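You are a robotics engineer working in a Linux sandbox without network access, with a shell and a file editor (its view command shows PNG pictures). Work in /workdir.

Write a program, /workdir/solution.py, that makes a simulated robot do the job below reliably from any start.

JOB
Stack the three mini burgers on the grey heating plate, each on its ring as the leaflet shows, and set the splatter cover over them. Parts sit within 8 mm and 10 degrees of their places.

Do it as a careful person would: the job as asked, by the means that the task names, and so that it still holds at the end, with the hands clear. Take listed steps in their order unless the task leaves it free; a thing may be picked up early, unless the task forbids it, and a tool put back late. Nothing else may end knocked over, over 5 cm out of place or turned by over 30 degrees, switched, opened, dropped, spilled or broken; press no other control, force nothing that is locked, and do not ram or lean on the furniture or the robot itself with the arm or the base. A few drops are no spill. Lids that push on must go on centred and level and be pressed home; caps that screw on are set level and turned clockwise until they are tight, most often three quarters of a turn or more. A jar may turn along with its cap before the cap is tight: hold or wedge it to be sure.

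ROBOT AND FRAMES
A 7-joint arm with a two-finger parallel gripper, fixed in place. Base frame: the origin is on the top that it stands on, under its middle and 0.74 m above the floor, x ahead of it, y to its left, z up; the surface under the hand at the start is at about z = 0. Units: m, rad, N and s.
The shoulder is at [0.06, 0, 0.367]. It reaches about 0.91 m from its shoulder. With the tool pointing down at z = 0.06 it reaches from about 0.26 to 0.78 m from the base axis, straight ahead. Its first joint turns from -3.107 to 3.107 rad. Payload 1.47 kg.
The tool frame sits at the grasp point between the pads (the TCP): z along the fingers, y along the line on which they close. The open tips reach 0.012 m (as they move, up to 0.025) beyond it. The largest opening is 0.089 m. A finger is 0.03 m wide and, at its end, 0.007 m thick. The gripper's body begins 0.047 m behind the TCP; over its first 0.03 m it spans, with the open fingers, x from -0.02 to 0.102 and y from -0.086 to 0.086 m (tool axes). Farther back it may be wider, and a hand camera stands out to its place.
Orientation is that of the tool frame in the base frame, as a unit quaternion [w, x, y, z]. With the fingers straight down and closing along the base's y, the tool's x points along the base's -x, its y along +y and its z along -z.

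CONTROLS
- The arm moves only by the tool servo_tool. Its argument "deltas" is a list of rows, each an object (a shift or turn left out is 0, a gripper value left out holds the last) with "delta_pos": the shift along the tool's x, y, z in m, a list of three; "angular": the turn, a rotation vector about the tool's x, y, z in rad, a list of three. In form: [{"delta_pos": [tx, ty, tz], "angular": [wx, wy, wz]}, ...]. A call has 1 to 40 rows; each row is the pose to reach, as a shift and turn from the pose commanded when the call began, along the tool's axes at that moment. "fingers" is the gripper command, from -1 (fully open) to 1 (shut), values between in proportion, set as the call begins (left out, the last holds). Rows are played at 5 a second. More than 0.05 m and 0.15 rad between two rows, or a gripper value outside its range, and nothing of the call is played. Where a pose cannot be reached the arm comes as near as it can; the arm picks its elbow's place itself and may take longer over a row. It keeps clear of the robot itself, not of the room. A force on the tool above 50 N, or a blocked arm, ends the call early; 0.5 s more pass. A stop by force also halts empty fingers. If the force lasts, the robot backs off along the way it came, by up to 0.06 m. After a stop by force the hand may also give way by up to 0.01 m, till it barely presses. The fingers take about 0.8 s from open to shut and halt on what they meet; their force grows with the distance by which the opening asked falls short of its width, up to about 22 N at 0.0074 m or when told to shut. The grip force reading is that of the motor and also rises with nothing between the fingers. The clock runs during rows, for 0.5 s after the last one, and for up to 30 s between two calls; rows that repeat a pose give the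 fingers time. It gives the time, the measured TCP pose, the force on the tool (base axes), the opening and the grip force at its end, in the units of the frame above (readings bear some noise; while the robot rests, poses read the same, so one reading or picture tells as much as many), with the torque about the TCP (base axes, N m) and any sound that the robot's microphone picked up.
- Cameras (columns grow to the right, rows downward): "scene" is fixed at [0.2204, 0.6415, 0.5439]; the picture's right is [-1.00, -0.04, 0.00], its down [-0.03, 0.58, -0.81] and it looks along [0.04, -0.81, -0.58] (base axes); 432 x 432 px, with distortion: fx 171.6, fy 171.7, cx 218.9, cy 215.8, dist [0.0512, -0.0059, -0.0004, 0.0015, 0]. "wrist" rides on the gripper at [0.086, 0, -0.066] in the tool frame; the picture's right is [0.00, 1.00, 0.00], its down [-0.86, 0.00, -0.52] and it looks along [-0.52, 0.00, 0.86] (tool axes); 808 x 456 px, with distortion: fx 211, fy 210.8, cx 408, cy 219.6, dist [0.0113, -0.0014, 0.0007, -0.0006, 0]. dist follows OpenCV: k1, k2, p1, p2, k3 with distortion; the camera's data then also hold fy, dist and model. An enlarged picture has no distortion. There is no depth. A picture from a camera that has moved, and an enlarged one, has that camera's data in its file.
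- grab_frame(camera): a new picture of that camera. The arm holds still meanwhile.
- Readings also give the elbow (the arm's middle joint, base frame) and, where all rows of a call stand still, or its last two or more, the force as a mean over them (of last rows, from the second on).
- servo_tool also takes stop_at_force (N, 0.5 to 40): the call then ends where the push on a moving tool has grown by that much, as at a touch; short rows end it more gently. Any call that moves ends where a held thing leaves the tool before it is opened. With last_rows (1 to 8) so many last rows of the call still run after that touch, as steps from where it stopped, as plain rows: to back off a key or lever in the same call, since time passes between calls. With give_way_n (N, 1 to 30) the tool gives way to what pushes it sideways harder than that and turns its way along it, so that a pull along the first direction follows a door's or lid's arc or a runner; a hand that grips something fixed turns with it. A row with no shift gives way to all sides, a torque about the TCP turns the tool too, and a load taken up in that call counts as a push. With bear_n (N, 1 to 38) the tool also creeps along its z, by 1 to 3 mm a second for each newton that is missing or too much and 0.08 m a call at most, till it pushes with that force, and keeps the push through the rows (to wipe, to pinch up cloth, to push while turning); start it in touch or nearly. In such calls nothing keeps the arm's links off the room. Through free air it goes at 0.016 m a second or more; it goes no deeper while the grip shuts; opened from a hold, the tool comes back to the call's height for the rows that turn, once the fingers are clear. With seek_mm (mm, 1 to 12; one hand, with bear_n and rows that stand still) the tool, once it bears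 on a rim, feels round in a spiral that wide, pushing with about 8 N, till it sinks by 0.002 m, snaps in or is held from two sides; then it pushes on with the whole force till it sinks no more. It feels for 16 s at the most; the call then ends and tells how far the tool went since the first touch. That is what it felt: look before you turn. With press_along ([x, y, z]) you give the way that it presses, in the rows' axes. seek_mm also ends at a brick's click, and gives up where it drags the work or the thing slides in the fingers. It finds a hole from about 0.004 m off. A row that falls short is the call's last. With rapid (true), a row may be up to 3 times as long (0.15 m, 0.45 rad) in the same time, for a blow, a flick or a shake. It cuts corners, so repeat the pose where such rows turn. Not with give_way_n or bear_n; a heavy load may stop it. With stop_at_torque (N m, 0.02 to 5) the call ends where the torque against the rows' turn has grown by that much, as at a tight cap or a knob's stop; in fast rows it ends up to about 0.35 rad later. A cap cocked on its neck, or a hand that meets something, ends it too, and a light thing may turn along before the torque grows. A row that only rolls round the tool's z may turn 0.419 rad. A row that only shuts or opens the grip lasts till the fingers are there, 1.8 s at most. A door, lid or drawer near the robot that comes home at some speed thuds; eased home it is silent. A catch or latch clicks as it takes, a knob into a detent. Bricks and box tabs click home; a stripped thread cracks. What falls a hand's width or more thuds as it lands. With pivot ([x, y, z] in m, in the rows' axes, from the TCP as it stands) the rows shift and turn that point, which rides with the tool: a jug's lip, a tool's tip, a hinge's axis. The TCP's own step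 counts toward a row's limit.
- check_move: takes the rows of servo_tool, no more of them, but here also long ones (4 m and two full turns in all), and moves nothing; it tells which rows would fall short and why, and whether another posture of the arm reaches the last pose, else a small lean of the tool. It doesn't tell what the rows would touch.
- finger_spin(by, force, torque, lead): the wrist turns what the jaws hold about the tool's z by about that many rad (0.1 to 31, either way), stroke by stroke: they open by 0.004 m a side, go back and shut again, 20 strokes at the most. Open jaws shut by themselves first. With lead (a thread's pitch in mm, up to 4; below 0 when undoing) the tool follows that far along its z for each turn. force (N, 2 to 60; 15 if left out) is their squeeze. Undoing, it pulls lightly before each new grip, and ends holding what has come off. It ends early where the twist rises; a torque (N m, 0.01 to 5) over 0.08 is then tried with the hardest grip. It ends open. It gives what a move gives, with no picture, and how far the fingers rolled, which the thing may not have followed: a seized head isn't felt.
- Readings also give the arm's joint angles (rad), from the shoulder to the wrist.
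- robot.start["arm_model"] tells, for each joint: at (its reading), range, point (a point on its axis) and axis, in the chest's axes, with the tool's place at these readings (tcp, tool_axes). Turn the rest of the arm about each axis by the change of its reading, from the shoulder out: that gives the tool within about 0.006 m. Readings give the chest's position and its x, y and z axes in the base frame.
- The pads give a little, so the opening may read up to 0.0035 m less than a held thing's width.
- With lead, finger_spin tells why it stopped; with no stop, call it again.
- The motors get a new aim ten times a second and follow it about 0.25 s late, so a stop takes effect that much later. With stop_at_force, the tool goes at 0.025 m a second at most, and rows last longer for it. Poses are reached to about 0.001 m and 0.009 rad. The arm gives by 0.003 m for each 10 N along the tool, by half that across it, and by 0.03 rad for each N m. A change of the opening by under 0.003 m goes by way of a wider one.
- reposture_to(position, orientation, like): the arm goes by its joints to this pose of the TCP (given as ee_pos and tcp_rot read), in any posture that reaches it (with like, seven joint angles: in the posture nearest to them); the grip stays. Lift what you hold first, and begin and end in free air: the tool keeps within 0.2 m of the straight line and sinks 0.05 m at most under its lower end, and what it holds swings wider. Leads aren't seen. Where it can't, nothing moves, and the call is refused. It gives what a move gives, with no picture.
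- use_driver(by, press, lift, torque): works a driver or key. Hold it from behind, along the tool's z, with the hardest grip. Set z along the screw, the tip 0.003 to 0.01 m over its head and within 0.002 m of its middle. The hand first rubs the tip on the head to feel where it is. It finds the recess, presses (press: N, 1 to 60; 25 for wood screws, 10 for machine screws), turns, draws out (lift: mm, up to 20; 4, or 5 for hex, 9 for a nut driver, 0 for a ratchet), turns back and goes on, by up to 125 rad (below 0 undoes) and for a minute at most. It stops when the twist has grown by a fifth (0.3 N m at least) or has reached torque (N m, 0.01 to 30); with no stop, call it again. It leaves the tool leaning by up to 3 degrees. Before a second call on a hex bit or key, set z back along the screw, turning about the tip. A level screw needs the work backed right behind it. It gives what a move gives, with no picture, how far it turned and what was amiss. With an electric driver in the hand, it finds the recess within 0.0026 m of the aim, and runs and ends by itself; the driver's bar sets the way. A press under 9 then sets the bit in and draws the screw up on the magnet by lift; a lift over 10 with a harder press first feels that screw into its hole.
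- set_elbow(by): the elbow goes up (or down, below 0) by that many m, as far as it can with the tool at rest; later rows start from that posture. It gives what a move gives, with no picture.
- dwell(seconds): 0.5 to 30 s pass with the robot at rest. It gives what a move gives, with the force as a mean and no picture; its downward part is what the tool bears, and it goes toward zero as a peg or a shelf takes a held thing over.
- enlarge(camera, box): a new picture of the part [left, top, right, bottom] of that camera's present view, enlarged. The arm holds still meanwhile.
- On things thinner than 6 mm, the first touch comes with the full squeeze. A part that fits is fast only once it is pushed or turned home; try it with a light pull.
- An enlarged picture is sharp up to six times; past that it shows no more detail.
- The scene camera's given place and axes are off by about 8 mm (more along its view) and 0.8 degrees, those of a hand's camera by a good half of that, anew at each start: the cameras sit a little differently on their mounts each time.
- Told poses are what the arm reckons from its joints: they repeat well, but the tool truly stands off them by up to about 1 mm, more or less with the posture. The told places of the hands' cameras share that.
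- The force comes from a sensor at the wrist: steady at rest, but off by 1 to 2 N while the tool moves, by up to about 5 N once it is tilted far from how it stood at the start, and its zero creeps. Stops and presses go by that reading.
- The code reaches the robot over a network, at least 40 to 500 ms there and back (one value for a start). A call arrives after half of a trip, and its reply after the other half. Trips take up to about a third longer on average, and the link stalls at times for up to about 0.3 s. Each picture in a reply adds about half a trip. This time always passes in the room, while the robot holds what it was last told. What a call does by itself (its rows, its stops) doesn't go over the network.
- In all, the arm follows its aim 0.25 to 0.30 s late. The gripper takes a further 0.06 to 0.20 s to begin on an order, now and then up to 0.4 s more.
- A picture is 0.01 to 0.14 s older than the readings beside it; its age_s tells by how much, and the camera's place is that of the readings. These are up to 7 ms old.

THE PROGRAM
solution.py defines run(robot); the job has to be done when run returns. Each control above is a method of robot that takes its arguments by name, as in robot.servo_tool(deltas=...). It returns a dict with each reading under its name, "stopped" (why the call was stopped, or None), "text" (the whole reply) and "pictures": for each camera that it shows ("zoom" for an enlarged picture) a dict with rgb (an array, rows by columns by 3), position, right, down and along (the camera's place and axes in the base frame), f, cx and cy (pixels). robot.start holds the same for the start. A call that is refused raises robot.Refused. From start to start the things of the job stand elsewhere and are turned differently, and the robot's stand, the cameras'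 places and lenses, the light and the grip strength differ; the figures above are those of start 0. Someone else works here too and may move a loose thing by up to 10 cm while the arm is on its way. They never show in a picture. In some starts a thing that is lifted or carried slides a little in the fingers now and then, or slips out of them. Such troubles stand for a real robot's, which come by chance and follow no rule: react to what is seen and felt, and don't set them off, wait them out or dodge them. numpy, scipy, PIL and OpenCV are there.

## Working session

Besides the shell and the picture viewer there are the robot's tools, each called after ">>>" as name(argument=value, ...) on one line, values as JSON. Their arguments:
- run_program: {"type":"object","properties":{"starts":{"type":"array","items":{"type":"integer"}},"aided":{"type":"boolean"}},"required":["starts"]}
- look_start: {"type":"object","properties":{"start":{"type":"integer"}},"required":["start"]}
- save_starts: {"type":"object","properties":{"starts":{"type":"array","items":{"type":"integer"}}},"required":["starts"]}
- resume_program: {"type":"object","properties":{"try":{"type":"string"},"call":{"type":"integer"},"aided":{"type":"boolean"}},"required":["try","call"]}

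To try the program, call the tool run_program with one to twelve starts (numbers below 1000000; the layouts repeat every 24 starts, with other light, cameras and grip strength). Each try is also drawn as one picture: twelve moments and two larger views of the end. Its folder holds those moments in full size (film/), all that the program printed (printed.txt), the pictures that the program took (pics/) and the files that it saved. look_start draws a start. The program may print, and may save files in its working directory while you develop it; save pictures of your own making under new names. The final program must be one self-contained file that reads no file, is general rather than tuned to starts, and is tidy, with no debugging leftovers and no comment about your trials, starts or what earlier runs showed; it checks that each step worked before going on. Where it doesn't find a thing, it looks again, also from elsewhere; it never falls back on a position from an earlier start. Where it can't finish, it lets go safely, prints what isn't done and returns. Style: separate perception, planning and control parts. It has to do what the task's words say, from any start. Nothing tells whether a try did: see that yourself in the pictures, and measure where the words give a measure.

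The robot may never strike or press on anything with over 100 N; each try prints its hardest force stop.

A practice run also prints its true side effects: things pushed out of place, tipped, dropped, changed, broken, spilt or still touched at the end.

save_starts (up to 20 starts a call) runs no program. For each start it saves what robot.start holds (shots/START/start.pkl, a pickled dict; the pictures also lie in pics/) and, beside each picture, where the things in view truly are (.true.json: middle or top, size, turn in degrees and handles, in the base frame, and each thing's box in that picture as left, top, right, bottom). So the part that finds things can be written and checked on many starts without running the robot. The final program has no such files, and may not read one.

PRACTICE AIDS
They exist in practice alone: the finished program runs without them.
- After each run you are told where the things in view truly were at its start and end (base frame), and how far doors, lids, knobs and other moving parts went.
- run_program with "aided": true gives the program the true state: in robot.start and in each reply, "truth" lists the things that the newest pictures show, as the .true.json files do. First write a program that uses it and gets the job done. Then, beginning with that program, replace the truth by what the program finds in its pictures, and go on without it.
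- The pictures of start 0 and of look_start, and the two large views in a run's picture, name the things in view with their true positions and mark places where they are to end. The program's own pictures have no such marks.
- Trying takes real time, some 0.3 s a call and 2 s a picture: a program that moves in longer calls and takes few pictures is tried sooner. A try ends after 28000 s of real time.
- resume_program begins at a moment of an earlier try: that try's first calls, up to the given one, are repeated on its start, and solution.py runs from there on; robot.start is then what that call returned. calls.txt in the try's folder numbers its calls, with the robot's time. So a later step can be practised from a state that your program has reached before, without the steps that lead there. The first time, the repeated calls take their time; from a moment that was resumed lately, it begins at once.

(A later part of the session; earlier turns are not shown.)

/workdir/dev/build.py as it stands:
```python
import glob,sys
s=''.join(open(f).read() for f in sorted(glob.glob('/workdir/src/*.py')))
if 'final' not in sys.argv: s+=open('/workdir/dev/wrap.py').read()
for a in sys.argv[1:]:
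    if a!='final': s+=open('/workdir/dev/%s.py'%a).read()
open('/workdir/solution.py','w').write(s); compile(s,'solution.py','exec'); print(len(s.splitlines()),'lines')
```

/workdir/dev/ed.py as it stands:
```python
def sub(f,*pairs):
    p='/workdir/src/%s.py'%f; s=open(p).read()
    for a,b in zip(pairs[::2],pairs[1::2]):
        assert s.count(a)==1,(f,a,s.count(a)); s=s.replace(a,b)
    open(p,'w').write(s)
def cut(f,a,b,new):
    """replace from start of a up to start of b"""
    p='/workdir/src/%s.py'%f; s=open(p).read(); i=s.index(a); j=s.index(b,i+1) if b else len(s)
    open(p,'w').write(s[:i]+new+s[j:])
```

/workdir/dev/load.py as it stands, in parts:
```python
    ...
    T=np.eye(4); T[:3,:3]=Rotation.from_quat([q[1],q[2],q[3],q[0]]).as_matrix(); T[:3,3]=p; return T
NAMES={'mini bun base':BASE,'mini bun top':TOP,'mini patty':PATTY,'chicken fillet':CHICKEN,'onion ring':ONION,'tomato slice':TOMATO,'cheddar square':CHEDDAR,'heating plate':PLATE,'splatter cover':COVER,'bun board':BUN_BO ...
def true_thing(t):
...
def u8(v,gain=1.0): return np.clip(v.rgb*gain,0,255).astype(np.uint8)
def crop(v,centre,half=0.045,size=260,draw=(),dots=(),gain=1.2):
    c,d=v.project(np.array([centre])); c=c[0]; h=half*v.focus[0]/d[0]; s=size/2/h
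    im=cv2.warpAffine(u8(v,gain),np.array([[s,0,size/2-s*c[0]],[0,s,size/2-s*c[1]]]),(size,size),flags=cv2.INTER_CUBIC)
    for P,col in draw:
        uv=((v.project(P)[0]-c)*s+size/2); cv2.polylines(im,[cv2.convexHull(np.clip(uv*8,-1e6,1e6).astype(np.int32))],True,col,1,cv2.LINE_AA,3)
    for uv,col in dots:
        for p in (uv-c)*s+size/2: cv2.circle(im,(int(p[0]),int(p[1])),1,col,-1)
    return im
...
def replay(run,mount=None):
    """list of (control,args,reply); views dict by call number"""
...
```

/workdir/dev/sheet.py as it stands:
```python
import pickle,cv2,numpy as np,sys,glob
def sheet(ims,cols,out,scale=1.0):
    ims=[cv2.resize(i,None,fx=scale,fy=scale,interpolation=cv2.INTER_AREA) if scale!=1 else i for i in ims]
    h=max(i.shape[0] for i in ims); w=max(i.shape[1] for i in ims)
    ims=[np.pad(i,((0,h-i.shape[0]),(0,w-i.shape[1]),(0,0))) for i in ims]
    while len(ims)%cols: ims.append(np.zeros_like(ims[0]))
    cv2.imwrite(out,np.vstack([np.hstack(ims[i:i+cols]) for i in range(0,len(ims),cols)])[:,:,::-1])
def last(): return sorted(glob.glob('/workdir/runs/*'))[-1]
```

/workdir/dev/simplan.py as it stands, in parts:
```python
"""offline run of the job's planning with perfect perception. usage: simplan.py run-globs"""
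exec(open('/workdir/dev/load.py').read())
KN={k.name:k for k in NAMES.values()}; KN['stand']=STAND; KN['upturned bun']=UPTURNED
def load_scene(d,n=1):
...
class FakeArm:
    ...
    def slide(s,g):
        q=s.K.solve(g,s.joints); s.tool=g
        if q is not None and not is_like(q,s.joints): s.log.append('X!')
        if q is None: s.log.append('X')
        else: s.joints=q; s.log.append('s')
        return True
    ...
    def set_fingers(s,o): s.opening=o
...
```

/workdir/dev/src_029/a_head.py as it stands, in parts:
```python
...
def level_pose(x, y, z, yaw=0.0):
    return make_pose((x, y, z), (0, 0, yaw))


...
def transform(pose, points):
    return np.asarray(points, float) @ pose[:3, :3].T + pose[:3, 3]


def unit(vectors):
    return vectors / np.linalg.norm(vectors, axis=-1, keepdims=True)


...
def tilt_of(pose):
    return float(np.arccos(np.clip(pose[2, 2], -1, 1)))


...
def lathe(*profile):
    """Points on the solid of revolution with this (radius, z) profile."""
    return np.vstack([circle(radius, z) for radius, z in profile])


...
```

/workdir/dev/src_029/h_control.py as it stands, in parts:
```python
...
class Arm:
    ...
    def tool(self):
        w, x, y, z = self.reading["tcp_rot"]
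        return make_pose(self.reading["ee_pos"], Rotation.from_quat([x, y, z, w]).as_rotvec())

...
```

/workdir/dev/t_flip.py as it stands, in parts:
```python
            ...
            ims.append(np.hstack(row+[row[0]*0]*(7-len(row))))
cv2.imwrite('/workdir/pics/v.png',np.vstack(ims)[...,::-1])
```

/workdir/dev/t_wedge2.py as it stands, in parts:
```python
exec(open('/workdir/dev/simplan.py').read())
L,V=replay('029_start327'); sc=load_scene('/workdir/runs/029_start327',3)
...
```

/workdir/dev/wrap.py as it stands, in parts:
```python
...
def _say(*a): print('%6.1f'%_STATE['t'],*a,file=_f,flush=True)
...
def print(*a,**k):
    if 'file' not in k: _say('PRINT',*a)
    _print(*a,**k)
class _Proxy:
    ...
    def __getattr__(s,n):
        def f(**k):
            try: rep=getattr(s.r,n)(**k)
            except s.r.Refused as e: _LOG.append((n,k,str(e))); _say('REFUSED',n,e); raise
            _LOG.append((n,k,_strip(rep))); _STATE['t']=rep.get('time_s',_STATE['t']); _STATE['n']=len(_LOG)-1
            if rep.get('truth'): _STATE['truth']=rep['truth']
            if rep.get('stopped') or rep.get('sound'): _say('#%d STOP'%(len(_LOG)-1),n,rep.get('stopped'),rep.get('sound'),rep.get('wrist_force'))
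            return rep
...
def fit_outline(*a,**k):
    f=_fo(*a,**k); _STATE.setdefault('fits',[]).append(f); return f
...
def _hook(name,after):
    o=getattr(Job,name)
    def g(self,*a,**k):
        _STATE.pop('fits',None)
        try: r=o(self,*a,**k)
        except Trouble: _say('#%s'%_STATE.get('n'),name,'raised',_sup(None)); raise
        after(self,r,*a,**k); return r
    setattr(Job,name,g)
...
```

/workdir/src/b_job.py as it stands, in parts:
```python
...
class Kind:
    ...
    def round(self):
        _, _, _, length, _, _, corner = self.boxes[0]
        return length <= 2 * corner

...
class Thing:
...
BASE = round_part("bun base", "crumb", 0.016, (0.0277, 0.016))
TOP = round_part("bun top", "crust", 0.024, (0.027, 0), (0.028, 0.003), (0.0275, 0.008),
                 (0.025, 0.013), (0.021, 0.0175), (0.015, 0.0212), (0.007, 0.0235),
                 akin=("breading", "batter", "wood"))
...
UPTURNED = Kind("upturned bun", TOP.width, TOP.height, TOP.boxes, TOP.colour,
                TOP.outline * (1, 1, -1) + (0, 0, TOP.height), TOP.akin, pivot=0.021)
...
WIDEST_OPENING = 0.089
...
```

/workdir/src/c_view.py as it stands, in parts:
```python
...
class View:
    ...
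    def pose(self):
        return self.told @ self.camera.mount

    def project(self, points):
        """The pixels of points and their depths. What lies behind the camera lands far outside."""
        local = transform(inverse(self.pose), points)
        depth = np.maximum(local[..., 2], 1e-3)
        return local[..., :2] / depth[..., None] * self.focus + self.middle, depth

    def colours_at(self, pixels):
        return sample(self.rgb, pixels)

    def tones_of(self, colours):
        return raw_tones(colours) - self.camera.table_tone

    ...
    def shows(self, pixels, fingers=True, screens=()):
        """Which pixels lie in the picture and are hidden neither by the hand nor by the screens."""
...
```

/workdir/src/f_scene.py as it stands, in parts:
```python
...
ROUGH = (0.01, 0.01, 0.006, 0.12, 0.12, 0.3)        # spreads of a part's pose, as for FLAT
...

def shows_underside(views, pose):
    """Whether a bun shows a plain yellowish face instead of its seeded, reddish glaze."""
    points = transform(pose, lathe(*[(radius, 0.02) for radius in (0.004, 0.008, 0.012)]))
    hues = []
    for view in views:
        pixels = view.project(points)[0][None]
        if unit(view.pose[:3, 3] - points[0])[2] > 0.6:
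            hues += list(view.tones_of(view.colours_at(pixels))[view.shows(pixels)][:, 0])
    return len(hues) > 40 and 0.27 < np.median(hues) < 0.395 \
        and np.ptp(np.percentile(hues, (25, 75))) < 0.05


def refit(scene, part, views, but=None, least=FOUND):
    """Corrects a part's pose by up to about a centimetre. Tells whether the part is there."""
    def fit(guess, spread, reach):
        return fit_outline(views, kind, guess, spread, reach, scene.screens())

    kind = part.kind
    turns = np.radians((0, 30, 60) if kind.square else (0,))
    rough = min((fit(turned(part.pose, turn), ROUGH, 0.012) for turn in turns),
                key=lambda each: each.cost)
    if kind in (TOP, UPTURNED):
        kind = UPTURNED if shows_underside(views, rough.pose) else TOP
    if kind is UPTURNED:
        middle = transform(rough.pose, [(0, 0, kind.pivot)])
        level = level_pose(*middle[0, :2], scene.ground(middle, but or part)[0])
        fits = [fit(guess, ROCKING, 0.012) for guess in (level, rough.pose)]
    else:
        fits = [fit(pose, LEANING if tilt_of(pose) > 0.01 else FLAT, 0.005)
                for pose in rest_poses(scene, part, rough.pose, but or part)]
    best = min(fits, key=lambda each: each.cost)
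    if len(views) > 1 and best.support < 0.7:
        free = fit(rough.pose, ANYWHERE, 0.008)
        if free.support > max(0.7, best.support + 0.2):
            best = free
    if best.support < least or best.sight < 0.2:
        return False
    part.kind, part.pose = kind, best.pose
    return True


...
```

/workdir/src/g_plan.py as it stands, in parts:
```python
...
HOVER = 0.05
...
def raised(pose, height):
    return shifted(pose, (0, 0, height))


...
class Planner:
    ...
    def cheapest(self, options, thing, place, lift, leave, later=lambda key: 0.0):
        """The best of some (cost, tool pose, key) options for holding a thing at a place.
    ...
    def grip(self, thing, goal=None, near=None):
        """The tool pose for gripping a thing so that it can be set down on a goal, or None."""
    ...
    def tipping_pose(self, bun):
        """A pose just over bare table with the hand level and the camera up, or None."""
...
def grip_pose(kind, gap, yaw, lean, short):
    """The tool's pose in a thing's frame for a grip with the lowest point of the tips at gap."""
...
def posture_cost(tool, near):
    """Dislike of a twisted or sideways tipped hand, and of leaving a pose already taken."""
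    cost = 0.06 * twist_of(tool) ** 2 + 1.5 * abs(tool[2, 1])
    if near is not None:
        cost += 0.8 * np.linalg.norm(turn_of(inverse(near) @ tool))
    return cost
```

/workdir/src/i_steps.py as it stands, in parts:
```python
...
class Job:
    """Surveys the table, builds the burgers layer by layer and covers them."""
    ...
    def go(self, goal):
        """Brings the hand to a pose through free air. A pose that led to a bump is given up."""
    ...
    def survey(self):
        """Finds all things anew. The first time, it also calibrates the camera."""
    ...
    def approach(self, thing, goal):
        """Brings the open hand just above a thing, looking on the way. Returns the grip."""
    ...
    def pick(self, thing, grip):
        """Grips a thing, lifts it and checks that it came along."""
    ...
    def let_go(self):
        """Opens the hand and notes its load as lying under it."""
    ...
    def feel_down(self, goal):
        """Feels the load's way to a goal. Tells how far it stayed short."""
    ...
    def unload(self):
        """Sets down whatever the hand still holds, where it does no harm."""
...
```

View /workdir/runs/032_start219/film.png

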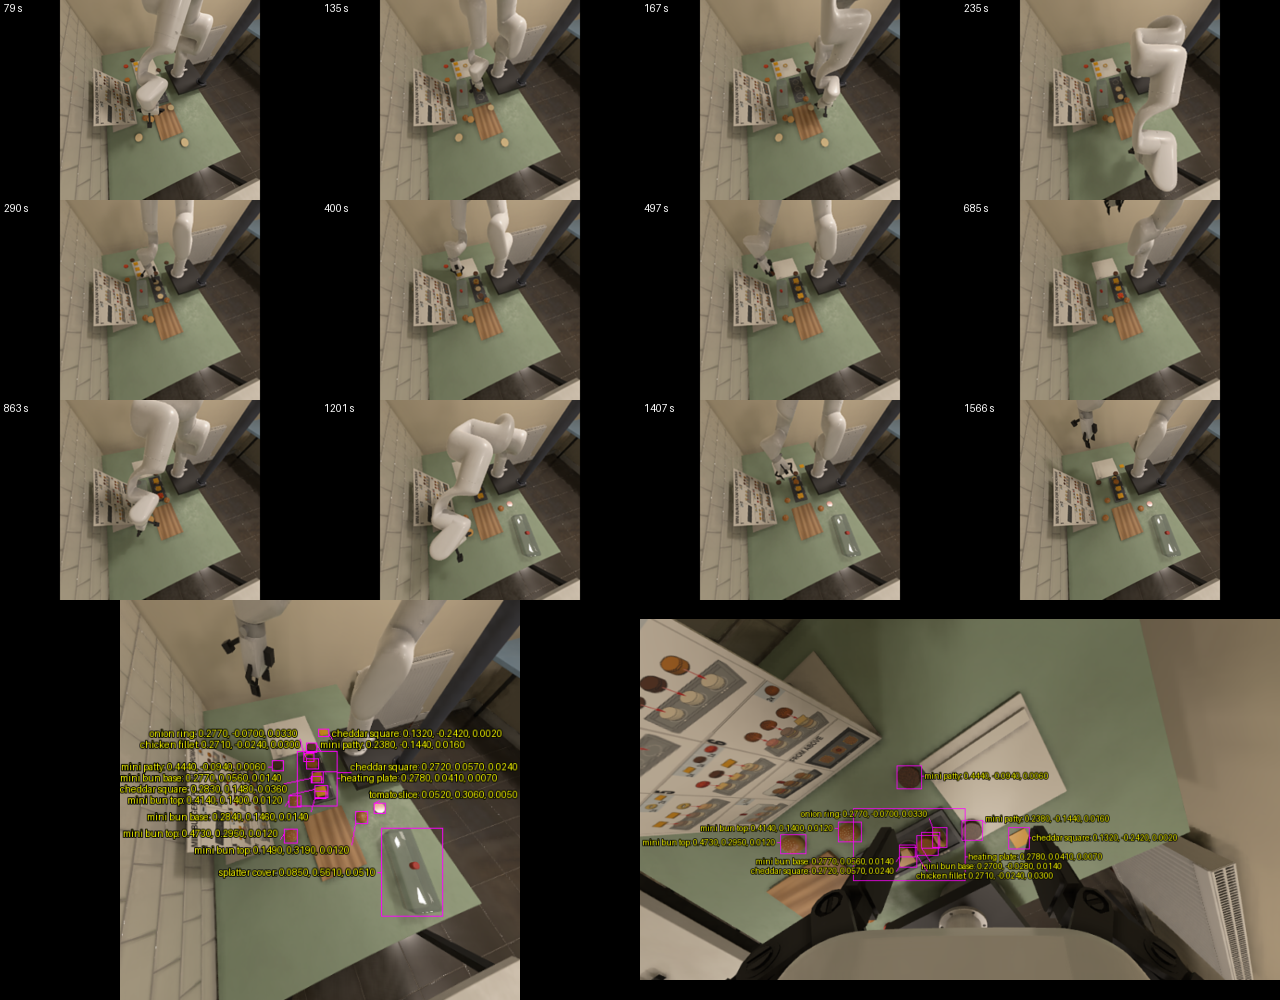

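```bash
cd /workdir && cat > /tmp/t2.py <<'E'
exec(open('/workdir/dev/load.py').read())
L,V=replay('032_start219')
for i,(n,k,r) in enumerate(L[:22]):
    if isinstance(r,dict):
        T=r.get('truth') or []
        print(i,n,r.get('time_s'),r.get('ee_pos'),r.get('wrist_force'),r.get('stopped'),[(t['name'][-5:],t['centre']) for t in T if t['name'] in('heating plate',) or 'top' in t['name'] and t['centre'][0]<.3])
ims=[cv2.resize(u8(V[i],1.2),(404,228)) for i in V.ids[:9]]
cv2.imwrite('/workdir/pics/v.png',np.vstack([np.hstack(ims[k:k+3]) for k in (0,3,6)])[...,::-1])
E
python /tmp/t2.py; grep -l "plate or a burger\|has been disturbed" runs/*/dev.txt
```

```text
0 start 959.3 [0.3889, 0.2276, 0.3203] [0.6, -1.8, -0.1] None [('plate', [0.278, 0.041, 0.007]), ('n top', [0.24, 0.206, 0.021])]
1 servo_tool 960.3 [0.3889, 0.2275, 0.3201] [0.7, -1.4, 0.0] None [('plate', [0.278, 0.041, 0.007]), ('n top', [0.24, 0.206, 0.021])]
2 servo_tool 961.8 [0.422, 0.25, 0.3908] [0.7, -1.2, 0.2] None [('plate', [0.278, 0.041, 0.007]), ('n top', [0.24, 0.206, 0.021])]
3 reposture_to 963.4 [0.134, 0.4339, 0.3896] [-0.1, -1.4, 0.2] None [('plate', [0.278, 0.041, 0.007]), ('n top', [0.24, 0.206, 0.021])]
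4 grab_frame None None None None [('plate', [0.278, 0.041, 0.007]), ('n top', [0.24, 0.206, 0.021])]
5 reposture_to 966.0 [0.3965, 0.2836, 0.3902] [0.6, -1.6, 0.5] None [('plate', [0.278, 0.041, 0.007]), ('n top', [0.24, 0.206, 0.021])]
6 grab_frame None None None None [('plate', [0.278, 0.041, 0.007]), ('n top', [0.24, 0.206, 0.021])]
7 reposture_to 967.8 [0.4999, -0.0002, 0.3897] [0.6, -1.4, 0.2] None [('plate', [0.278, 0.041, 0.007]), ('n top', [0.24, 0.206, 0.021])]
8 grab_frame None None None None [('plate', [0.278, 0.041, 0.007]), ('n top', [0.24, 0.206, 0.021])]
9 reposture_to 970.4 [0.397, -0.2826, 0.3893] [0.5, -1.6, 0.0] None [('plate', [0.278, 0.041, 0.007]), ('n top', [0.24, 0.206, 0.021])]
10 grab_frame None None None None [('plate', [0.278, 0.041, 0.007])]
11 reposture_to 972.2 [0.1344, -0.4329, 0.3896] [0.5, -1.3, 0.6] None [('plate', [0.278, 0.041, 0.007])]
12 grab_frame None None None None [('plate', [0.278, 0.041, 0.007])]
13 reposture_to 979.8 [0.3834, -0.2262, 0.3071] [0.8, -1.2, 0.3] None [('plate', [0.278, 0.041, 0.007])]
14 reposture_to 981.5 [0.3892, 0.0621, 0.2301] [0.5, -1.3, 0.2] None [('plate', [0.278, 0.041, 0.007])]
15 grab_frame None None None None [('plate', [0.278, 0.041, 0.007]), ('n top', [0.24, 0.206, 0.021])]
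16 reposture_to 984.4 [0.2949, 0.1088, 0.1699] [0.4, -1.1, 0.4] None [('plate', [0.278, 0.041, 0.007]), ('n top', [0.24, 0.206, 0.021])]
17 grab_frame None None None None [('plate', [0.278, 0.041, 0.007]), ('n top', [0.24, 0.206, 0.021])]
18 reposture_to 987.4 [0.3153, 0.0473, 0.1604] [0.3, -1.2, 0.3] None [('plate', [0.278, 0.041, 0.007]), ('n top', [0.24, 0.206, 0.021])]
19 grab_frame None None None None [('plate', [0.278, 0.041, 0.007]), ('n top', [0.24, 0.206, 0.021])]
20 reposture_to 990.3 [0.3188, -0.0259, 0.1701] [0.6, -1.5, 0.5] None [('plate', [0.278, 0.041, 0.007]), ('n top', [0.24, 0.206, 0.021])]
21 grab_frame None None None None [('plate', [0.278, 0.041, 0.007])]
runs/016_start22/dev.txt
runs/019_start60/dev.txt
runs/028_start212/dev.txt
runs/028_start217/dev.txt
runs/032_start219/dev.txt
```

View /workdir/pics/v.png

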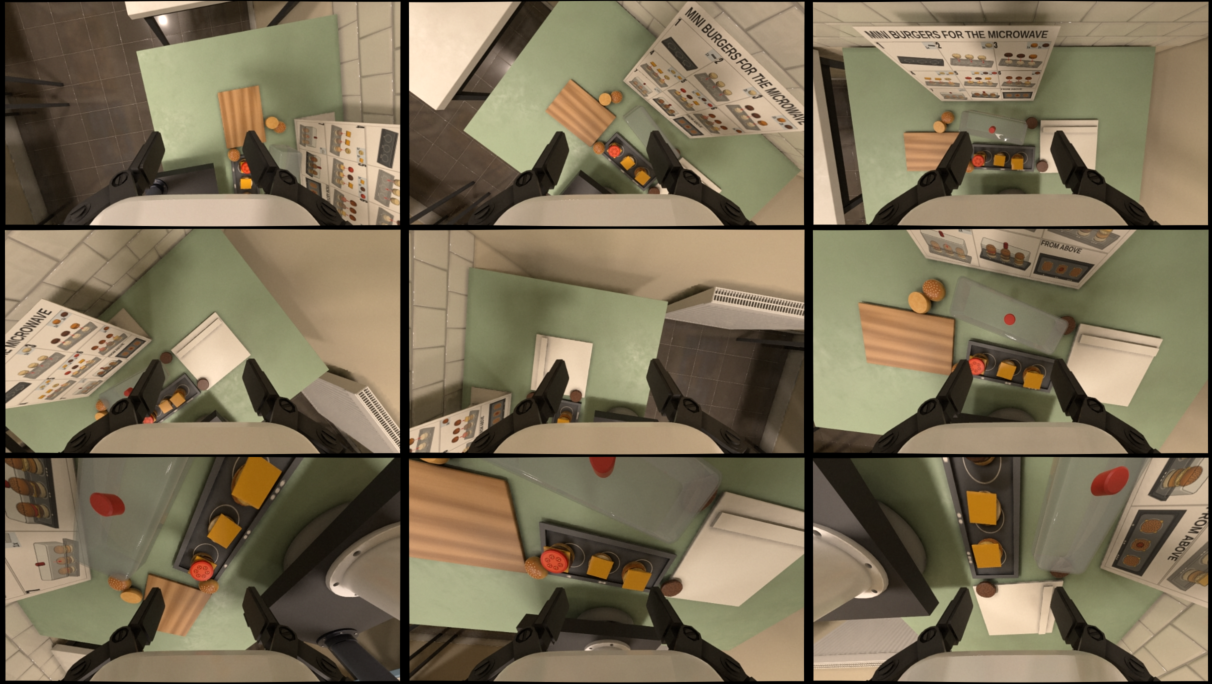

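```bash
cd /workdir; cat > /tmp/t3.py <<'E'
exec(open('/workdir/dev/load.py').read())
def stats(v,pose):
    points = transform(pose, lathe(*[(radius, 0.02) for radius in (0.004, 0.008, 0.012)]))
    px=v.project(points)[0][None]; up=unit(v.pose[:3, 3] - points[0])[2]
    t=v.tones_of(v.colours_at(px))[v.shows(px)]
    if len(t)<40 or up<0.6: return None
    return np.r_[np.median(t,0), np.ptp(np.percentile(t[:,0],(25,75))), np.ptp(np.percentile(t[:,2],(10,90))), up, np.linalg.norm(v.pose[:3, 3] - points[0])]
rows=[]
runs=sys.argv[1:]
for run in runs:
    try: L,V=replay(run)
    except Exception as e: print(run,e); continue
    for i in V.ids:
        v=V[i]
        for t in v.truth:
            if t.kind is TOP and (t.tilt<25 or t.tilt>155) and np.linalg.norm(v.pose[:3,3]-t.centre)<0.5:
                if np.linalg.norm(v.tool[:3,3]-t.centre)<0.035: continue
                s=stats(v,level_pose(*t.centre[:2],t.centre[2]-.012))
                if s is not None: rows.append((run,i,t.tilt>90,s))
        del V[i]
pickle.dump(rows,open('/tmp/under_%s.pkl'%runs[0],'wb'))
E
for r in "032_start219 031_start219" "030_start327 030_start219" "029_start327 029_start324" "029_start325 029_start326" "029_start328 029_start329" "029_start330 029_start331" "029_start332 029_start333" "029_start334 029_start335" "028_start213 028_start214" "028_start215 028_start216" "028_start217 028_start218" "028_start220 028_start221"; do echo $r; done | xargs -P 6 -L1 python /tmp/t3.py; nproc
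cat > /tmp/t4.py <<'E'
import pickle,glob,numpy as np
np.set_printoptions(precision=3,suppress=True,linewidth=170)
R=[r for f in glob.glob('/tmp/under_*.pkl') for r in pickle.load(open(f,'rb'))]
for up in (True,False):
    S=np.array([r[3] for r in R if r[2]==up]); print(up,len(S)); print(np.percentile(S,(0,1,5,25,50,75,95,99,100),axis=0))
    c=(S[:,0]>.27)&(S[:,0]<.395)&(S[:,3]<.05); print('classified under',c.mean())
    bad=[r for r in R if r[2]==up and ((.27<r[3][0]<.395 and r[3][3]<.05)!=up)]
    for b in bad[:25]: print(b)
E
python /tmp/t4.py
```

```text
2
True 137
[[ 0.289  0.123 -0.265  0.007  0.027  0.611  0.119]
 [ 0.31   0.178 -0.247  0.009  0.034  0.634  0.12 ]
 [ 0.333  0.269 -0.205  0.01   0.04   0.689  0.135]
 [ 0.345  0.323 -0.03   0.014  0.053  0.842  0.148]
 [ 0.351  0.361  0.047  0.015  0.057  0.921  0.184]
 [ 0.356  0.372  0.095  0.016  0.061  0.991  0.319]
 [ 0.36   0.406  0.173  0.018  0.115  1.     0.472]
 [ 0.361  0.412  0.29   0.018  0.165  1.     0.474]
 [ 0.361  0.412  0.303  0.018  0.221  1.     0.486]]
classified under 1.0
False 1052
[[ 0.188 -0.09  -1.386  0.009  0.043  0.6    0.081]
 [ 0.243 -0.067 -1.015  0.021  0.116  0.604  0.116]
 [ 0.277 -0.012 -0.568  0.026  0.147  0.619  0.133]
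 [ 0.429  0.168 -0.351  0.051  0.222  0.741  0.167]
 [ 0.46   0.245 -0.221  0.071  0.28   0.817  0.209]
 [ 0.496  0.363 -0.119  0.086  0.332  0.888  0.284]
 [ 0.54   0.464  0.009  0.113  0.419  0.977  0.475]
 [ 0.82   0.508  0.069  0.904  1.132  0.995  0.488]
 [ 1.126  0.55   0.135  1.053  1.239  1.     0.493]]
classified under 0.03517110266159696
('029_start325', 320, False, array([ 0.303,  0.055, -0.488,  0.033,  0.212,  0.823,  0.233]))
('029_start325', 320, False, array([ 0.323,  0.082, -0.506,  0.021,  0.118,  0.882,  0.214]))
('029_start325', 320, False, array([ 0.326,  0.093, -0.408,  0.034,  0.168,  0.814,  0.228]))
('029_start326', 348, False, array([ 0.308,  0.061, -0.48 ,  0.04 ,  0.231,  0.836,  0.23 ]))
('029_start326', 348, False, array([ 0.331,  0.088, -0.353,  0.045,  0.258,  0.826,  0.226]))
('029_start326', 348, False, array([ 0.325,  0.071, -0.482,  0.034,  0.17 ,  0.898,  0.211]))
('029_start326', 354, False, array([ 0.273, -0.017, -0.18 ,  0.044,  0.203,  0.762,  0.195]))
('029_start328', 418, False, array([ 0.34 ,  0.105, -0.622,  0.032,  0.17 ,  0.863,  0.204]))
('029_start328', 418, False, array([ 0.308,  0.044, -0.425,  0.031,  0.163,  0.803,  0.223]))
('029_start328', 418, False, array([ 0.343,  0.113, -0.632,  0.039,  0.16 ,  0.789,  0.219]))
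('029_start329', 316, False, array([ 0.293,  0.025, -0.336,  0.046,  0.268,  0.851,  0.223]))
('029_start329', 316, False, array([ 0.287,  0.015, -0.236,  0.043,  0.276,  0.851,  0.23 ]))
('029_start332', 329, False, array([ 0.271,  0.004, -0.093,  0.04 ,  0.275,  0.861,  0.238]))
('029_start332', 329, False, array([ 0.279,  0.014, -0.205,  0.047,  0.244,  0.861,  0.231]))
('029_start333', 372, False, array([ 0.286, -0.003, -0.225,  0.047,  0.249,  0.853,  0.224]))
('028_start213', 358, False, array([ 0.276, -0.02 , -0.214,  0.039,  0.194,  0.782,  0.196]))
('028_start214', 440, False, array([ 0.292,  0.022, -0.186,  0.045,  0.277,  0.86 ,  0.227]))
('028_start215', 345, False, array([0.39 , 0.098, 0.113, 0.041, 0.162, 0.603, 0.477]))
('028_start215', 429, False, array([ 0.32 ,  0.089, -0.413,  0.038,  0.21 ,  0.807,  0.225]))
('028_start215', 429, False, array([ 0.304,  0.046, -0.32 ,  0.023,  0.141,  0.821,  0.229]))
('028_start215', 429, False, array([ 0.306,  0.042, -0.359,  0.035,  0.16 ,  0.881,  0.21 ]))
('028_start216', 351, False, array([ 0.286, -0.003, -0.168,  0.048,  0.265,  0.846,  0.225]))
('028_start216', 351, False, array([ 0.277, -0.012, -0.101,  0.04 ,  0.285,  0.859,  0.228]))
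('028_start217', 430, False, array([ 0.28 , -0.006, -0.172,  0.045,  0.26 ,  0.849,  0.223]))
('028_start218', 421, False, array([ 0.276, -0.022, -0.152,  0.025,  0.168,  0.89 ,  0.248]))
```

```bash
cd /workdir && cat > /tmp/t5.py <<'E'
exec(open('/workdir/dev/simplan.py').read())
L,V=replay('032_start219'); sc=load_scene('/workdir/runs/032_start219',2)
sc.loose=[]
p=Thing(UPTURNED,level_pose(.4679,.42,0))
for ids in ([96],[99],[96,99]):
    vs=[V[i] for i in ids]
    rough=fit_outline(vs,UPTURNED,p.pose,ROUGH,0.012); print(ids,rough.pose[:3,3],tilt_of(rough.pose),rough.support,shows_underside(vs,rough.pose))
    points = transform(rough.pose, lathe(*[(radius, 0.02) for radius in (0.004, 0.008, 0.012)]))
    for v in vs:
        px=v.project(points)[0][None]; t=v.tones_of(v.colours_at(px))[v.shows(px)]; print('   ',len(t),np.percentile(t[:,0],(10,25,50,75,90)),unit(v.pose[:3, 3] - points[0])[2])
    print(refit(sc,p,vs),p.kind.name,p.pose[:3,3],tilt_of(p.pose))
cv2.imwrite('/workdir/pics/v.png',np.hstack([crop(V[i],(.468,.42,.012),0.06,300,[(transform(p.pose,p.kind.outline),(0,255,255))]) for i in (96,99)])[...,::-1])
E
python /tmp/t5.py
```

```text
[96] [ 0.4671  0.4169 -0.0015] 0.1947163990216358 0.78125 True
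    144 [0.2742 0.2801 0.2863 0.2976 0.3035] 0.7804452039158187
True upturned bun [ 0.4671  0.4162 -0.0017] 0.22634226757644446
[99] [ 0.468   0.4172 -0.0008] 0.23177941825791884 0.953125 True
    144 [0.3271 0.3346 0.3408 0.349  0.3538] 0.6580766754431927
True upturned bun [ 0.4681  0.4173 -0.0007] 0.23090043130794405
[96, 99] [ 0.4676  0.4159 -0.0016] 0.25200271601717544 0.859375 False
    144 [0.2736 0.2801 0.2861 0.2973 0.3025] 0.780668228184484
    144 [0.3271 0.335  0.3408 0.3486 0.3536] 0.6585927471164982
True bun top [0.4674 0.4189 0.0114] 0.2375462785602492
```

View /workdir/pics/v.png

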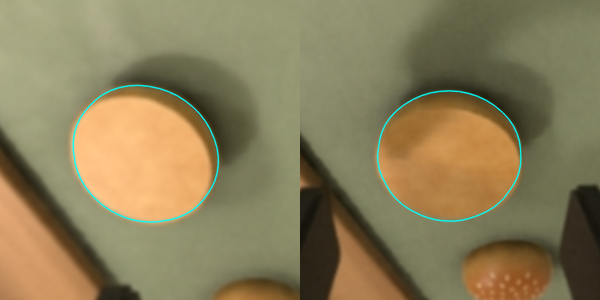

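```bash
cd /workdir && python - <<'E'
exec(open('dev/ed.py').read())
cut('f_scene','def shows_underside','def refit','''def shows_underside(views, pose):
    """Whether a bun shows a plain yellowish face instead of its seeded, reddish glaze."""
    points = transform(pose, lathe(*[(radius, 0.02) for radius in (0.004, 0.008, 0.012)]))
    votes = []
    for view in views:
        pixels = view.project(points)[0][None]
        hues = view.tones_of(view.colours_at(pixels))[view.shows(pixels)][:, 0]
        if len(hues) > 40 and unit(view.pose[:3, 3] - points[0])[2] > 0.5:
            low, middle, high = np.percentile(hues, (25, 50, 75))
            votes.append(0.24 < middle < 0.39 and high - low < 0.03)
    return any(votes) and np.mean(votes) >= 0.5


''')
E
python /tmp/t5.py | tail -3; python - <<'E'
import pickle,glob,numpy as np
R=[r for f in glob.glob('/tmp/under_*.pkl') for r in pickle.load(open(f,'rb'))]
for r in R:
    s=r[3]
    if (.24<s[0]<.39 and s[3]<.03)!=r[2]: print(r[0],r[1],r[2],s.round(3))
E
```

```text
    144 [0.2736 0.2801 0.2861 0.2973 0.3025] 0.780668228184484
    144 [0.3271 0.335  0.3408 0.3486 0.3536] 0.6585927471164982
True upturned bun [ 0.4676  0.4158 -0.0016] 0.2534031638290418
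029_start325 320 False [ 0.323  0.082 -0.506  0.021  0.118  0.882  0.214]
029_start325 326 False [ 0.269 -0.017 -0.185  0.025  0.148  0.745  0.199]
029_start328 424 False [ 0.241 -0.064 -0.207  0.019  0.189  0.731  0.194]
029_start328 424 False [ 0.256 -0.046 -0.374  0.017  0.12   0.709  0.192]
029_start329 322 False [ 0.26  -0.024 -0.128  0.02   0.131  0.797  0.191]
029_start329 322 False [ 0.246 -0.055 -0.013  0.025  0.134  0.791  0.2  ]
029_start332 335 False [ 0.248 -0.043 -0.127  0.025  0.147  0.802  0.207]
029_start332 335 False [ 0.25  -0.036 -0.217  0.025  0.141  0.805  0.198]
029_start333 390 False [ 0.265 -0.023 -0.077  0.026  0.145  0.797  0.193]
028_start214 446 False [ 0.245 -0.059 -0.122  0.028  0.144  0.804  0.203]
028_start214 446 False [ 0.268 -0.008 -0.166  0.022  0.138  0.804  0.195]
028_start215 429 False [ 0.304  0.046 -0.32   0.023  0.141  0.821  0.229]
028_start215 435 False [ 0.249 -0.044 -0.194  0.025  0.161  0.731  0.194]
028_start218 421 False [ 0.259 -0.048 -0.155  0.023  0.127  0.895  0.253]
028_start218 421 False [ 0.276 -0.022 -0.152  0.025  0.168  0.89   0.248]
028_start218 427 False [ 0.249 -0.062 -0.06   0.023  0.125  0.854  0.222]
028_start218 427 False [ 0.266 -0.032 -0.043  0.024  0.173  0.863  0.213]
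029_start334 360 False [ 0.261 -0.009 -0.174  0.03   0.145  0.802  0.204]
029_start335 346 False [ 0.303  0.048 -0.419  0.028  0.157  0.827  0.241]
029_start331 351 False [ 0.261 -0.048 -0.144  0.023  0.166  0.814  0.199]
029_start331 351 False [ 0.267 -0.021 -0.161  0.026  0.155  0.788  0.198]
028_start220 343 False [ 0.308  0.053 -0.366  0.027  0.16   0.881  0.213]
028_start220 349 False [ 0.269 -0.027 -0.074  0.027  0.174  0.735  0.195]
```

```bash
cd /workdir && cat > dev/exp_upturn.py <<'E'

# ---- experiment: upturn buns, then do the job ----
_work0=Job.work
def _upturn(self,kind):
    arm,scene,pl=self.arm,self.scene,self.planner
    for bun in [t for t in scene.loose if t.kind is kind and tilt_of(t.pose)<0.02]:
        def plan():
            opts=[]
            for yaw,lean in itertools.product(np.radians(np.arange(0,360,15)),(-0.75,-0.675,-0.6,-0.5)):
                tool=bun.pose@grip_pose(kind,0.001,yaw,lean,0.0); opts.append((3+3*lean+posture_cost(tool,None),tool,None))
            return pl.cheapest(opts,bun,bun.pose,0.002,backed)[1]
        if plan() is None: continue
        self.approach(bun,None); grip=plan(); tip=pl.tipping_pose(bun)
        if grip is None or tip is None: continue
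        _say('UPTURN',kind.name,'lean %.2f'%np.arcsin(grip[2,0]))
        self.pick(bun,grip); self.go(raised(tip,HOVER)); self.feel_down(tip); self.let_go(); arm.set_fingers(WIDEST_OPENING); arm.slide(raised(arm.tool,0.08))
        return
def _tilts(): _say('TILTS',[(t['name'][-4:],t['tilt'],t['centre']) for t in _STATE['truth'] if 'bun' in t['name'] and t['tilt']>20])
_hook('survey',lambda s,r: _tilts()); _hook('turn_over',lambda s,r,b: _tilts())
def _work(self):
    self.survey()
    seed=int(abs(self.scene.plate.pose[0,3])*1e4)
    for kind in (TOP,(TOP,BASE)[seed%2]):
        try: _upturn(self,kind); self.survey()
        except Trouble as e:
            _say('TROUBLE in upturn',e); self.unload()
            with suppress(Trouble): self.survey()
    self.survey=lambda first=[1],s=self.survey: first.pop() if first else s()
    _work0(self)
Job.work=_work
E
python dev/build.py exp_upturn
```

```text
2218 lines
```

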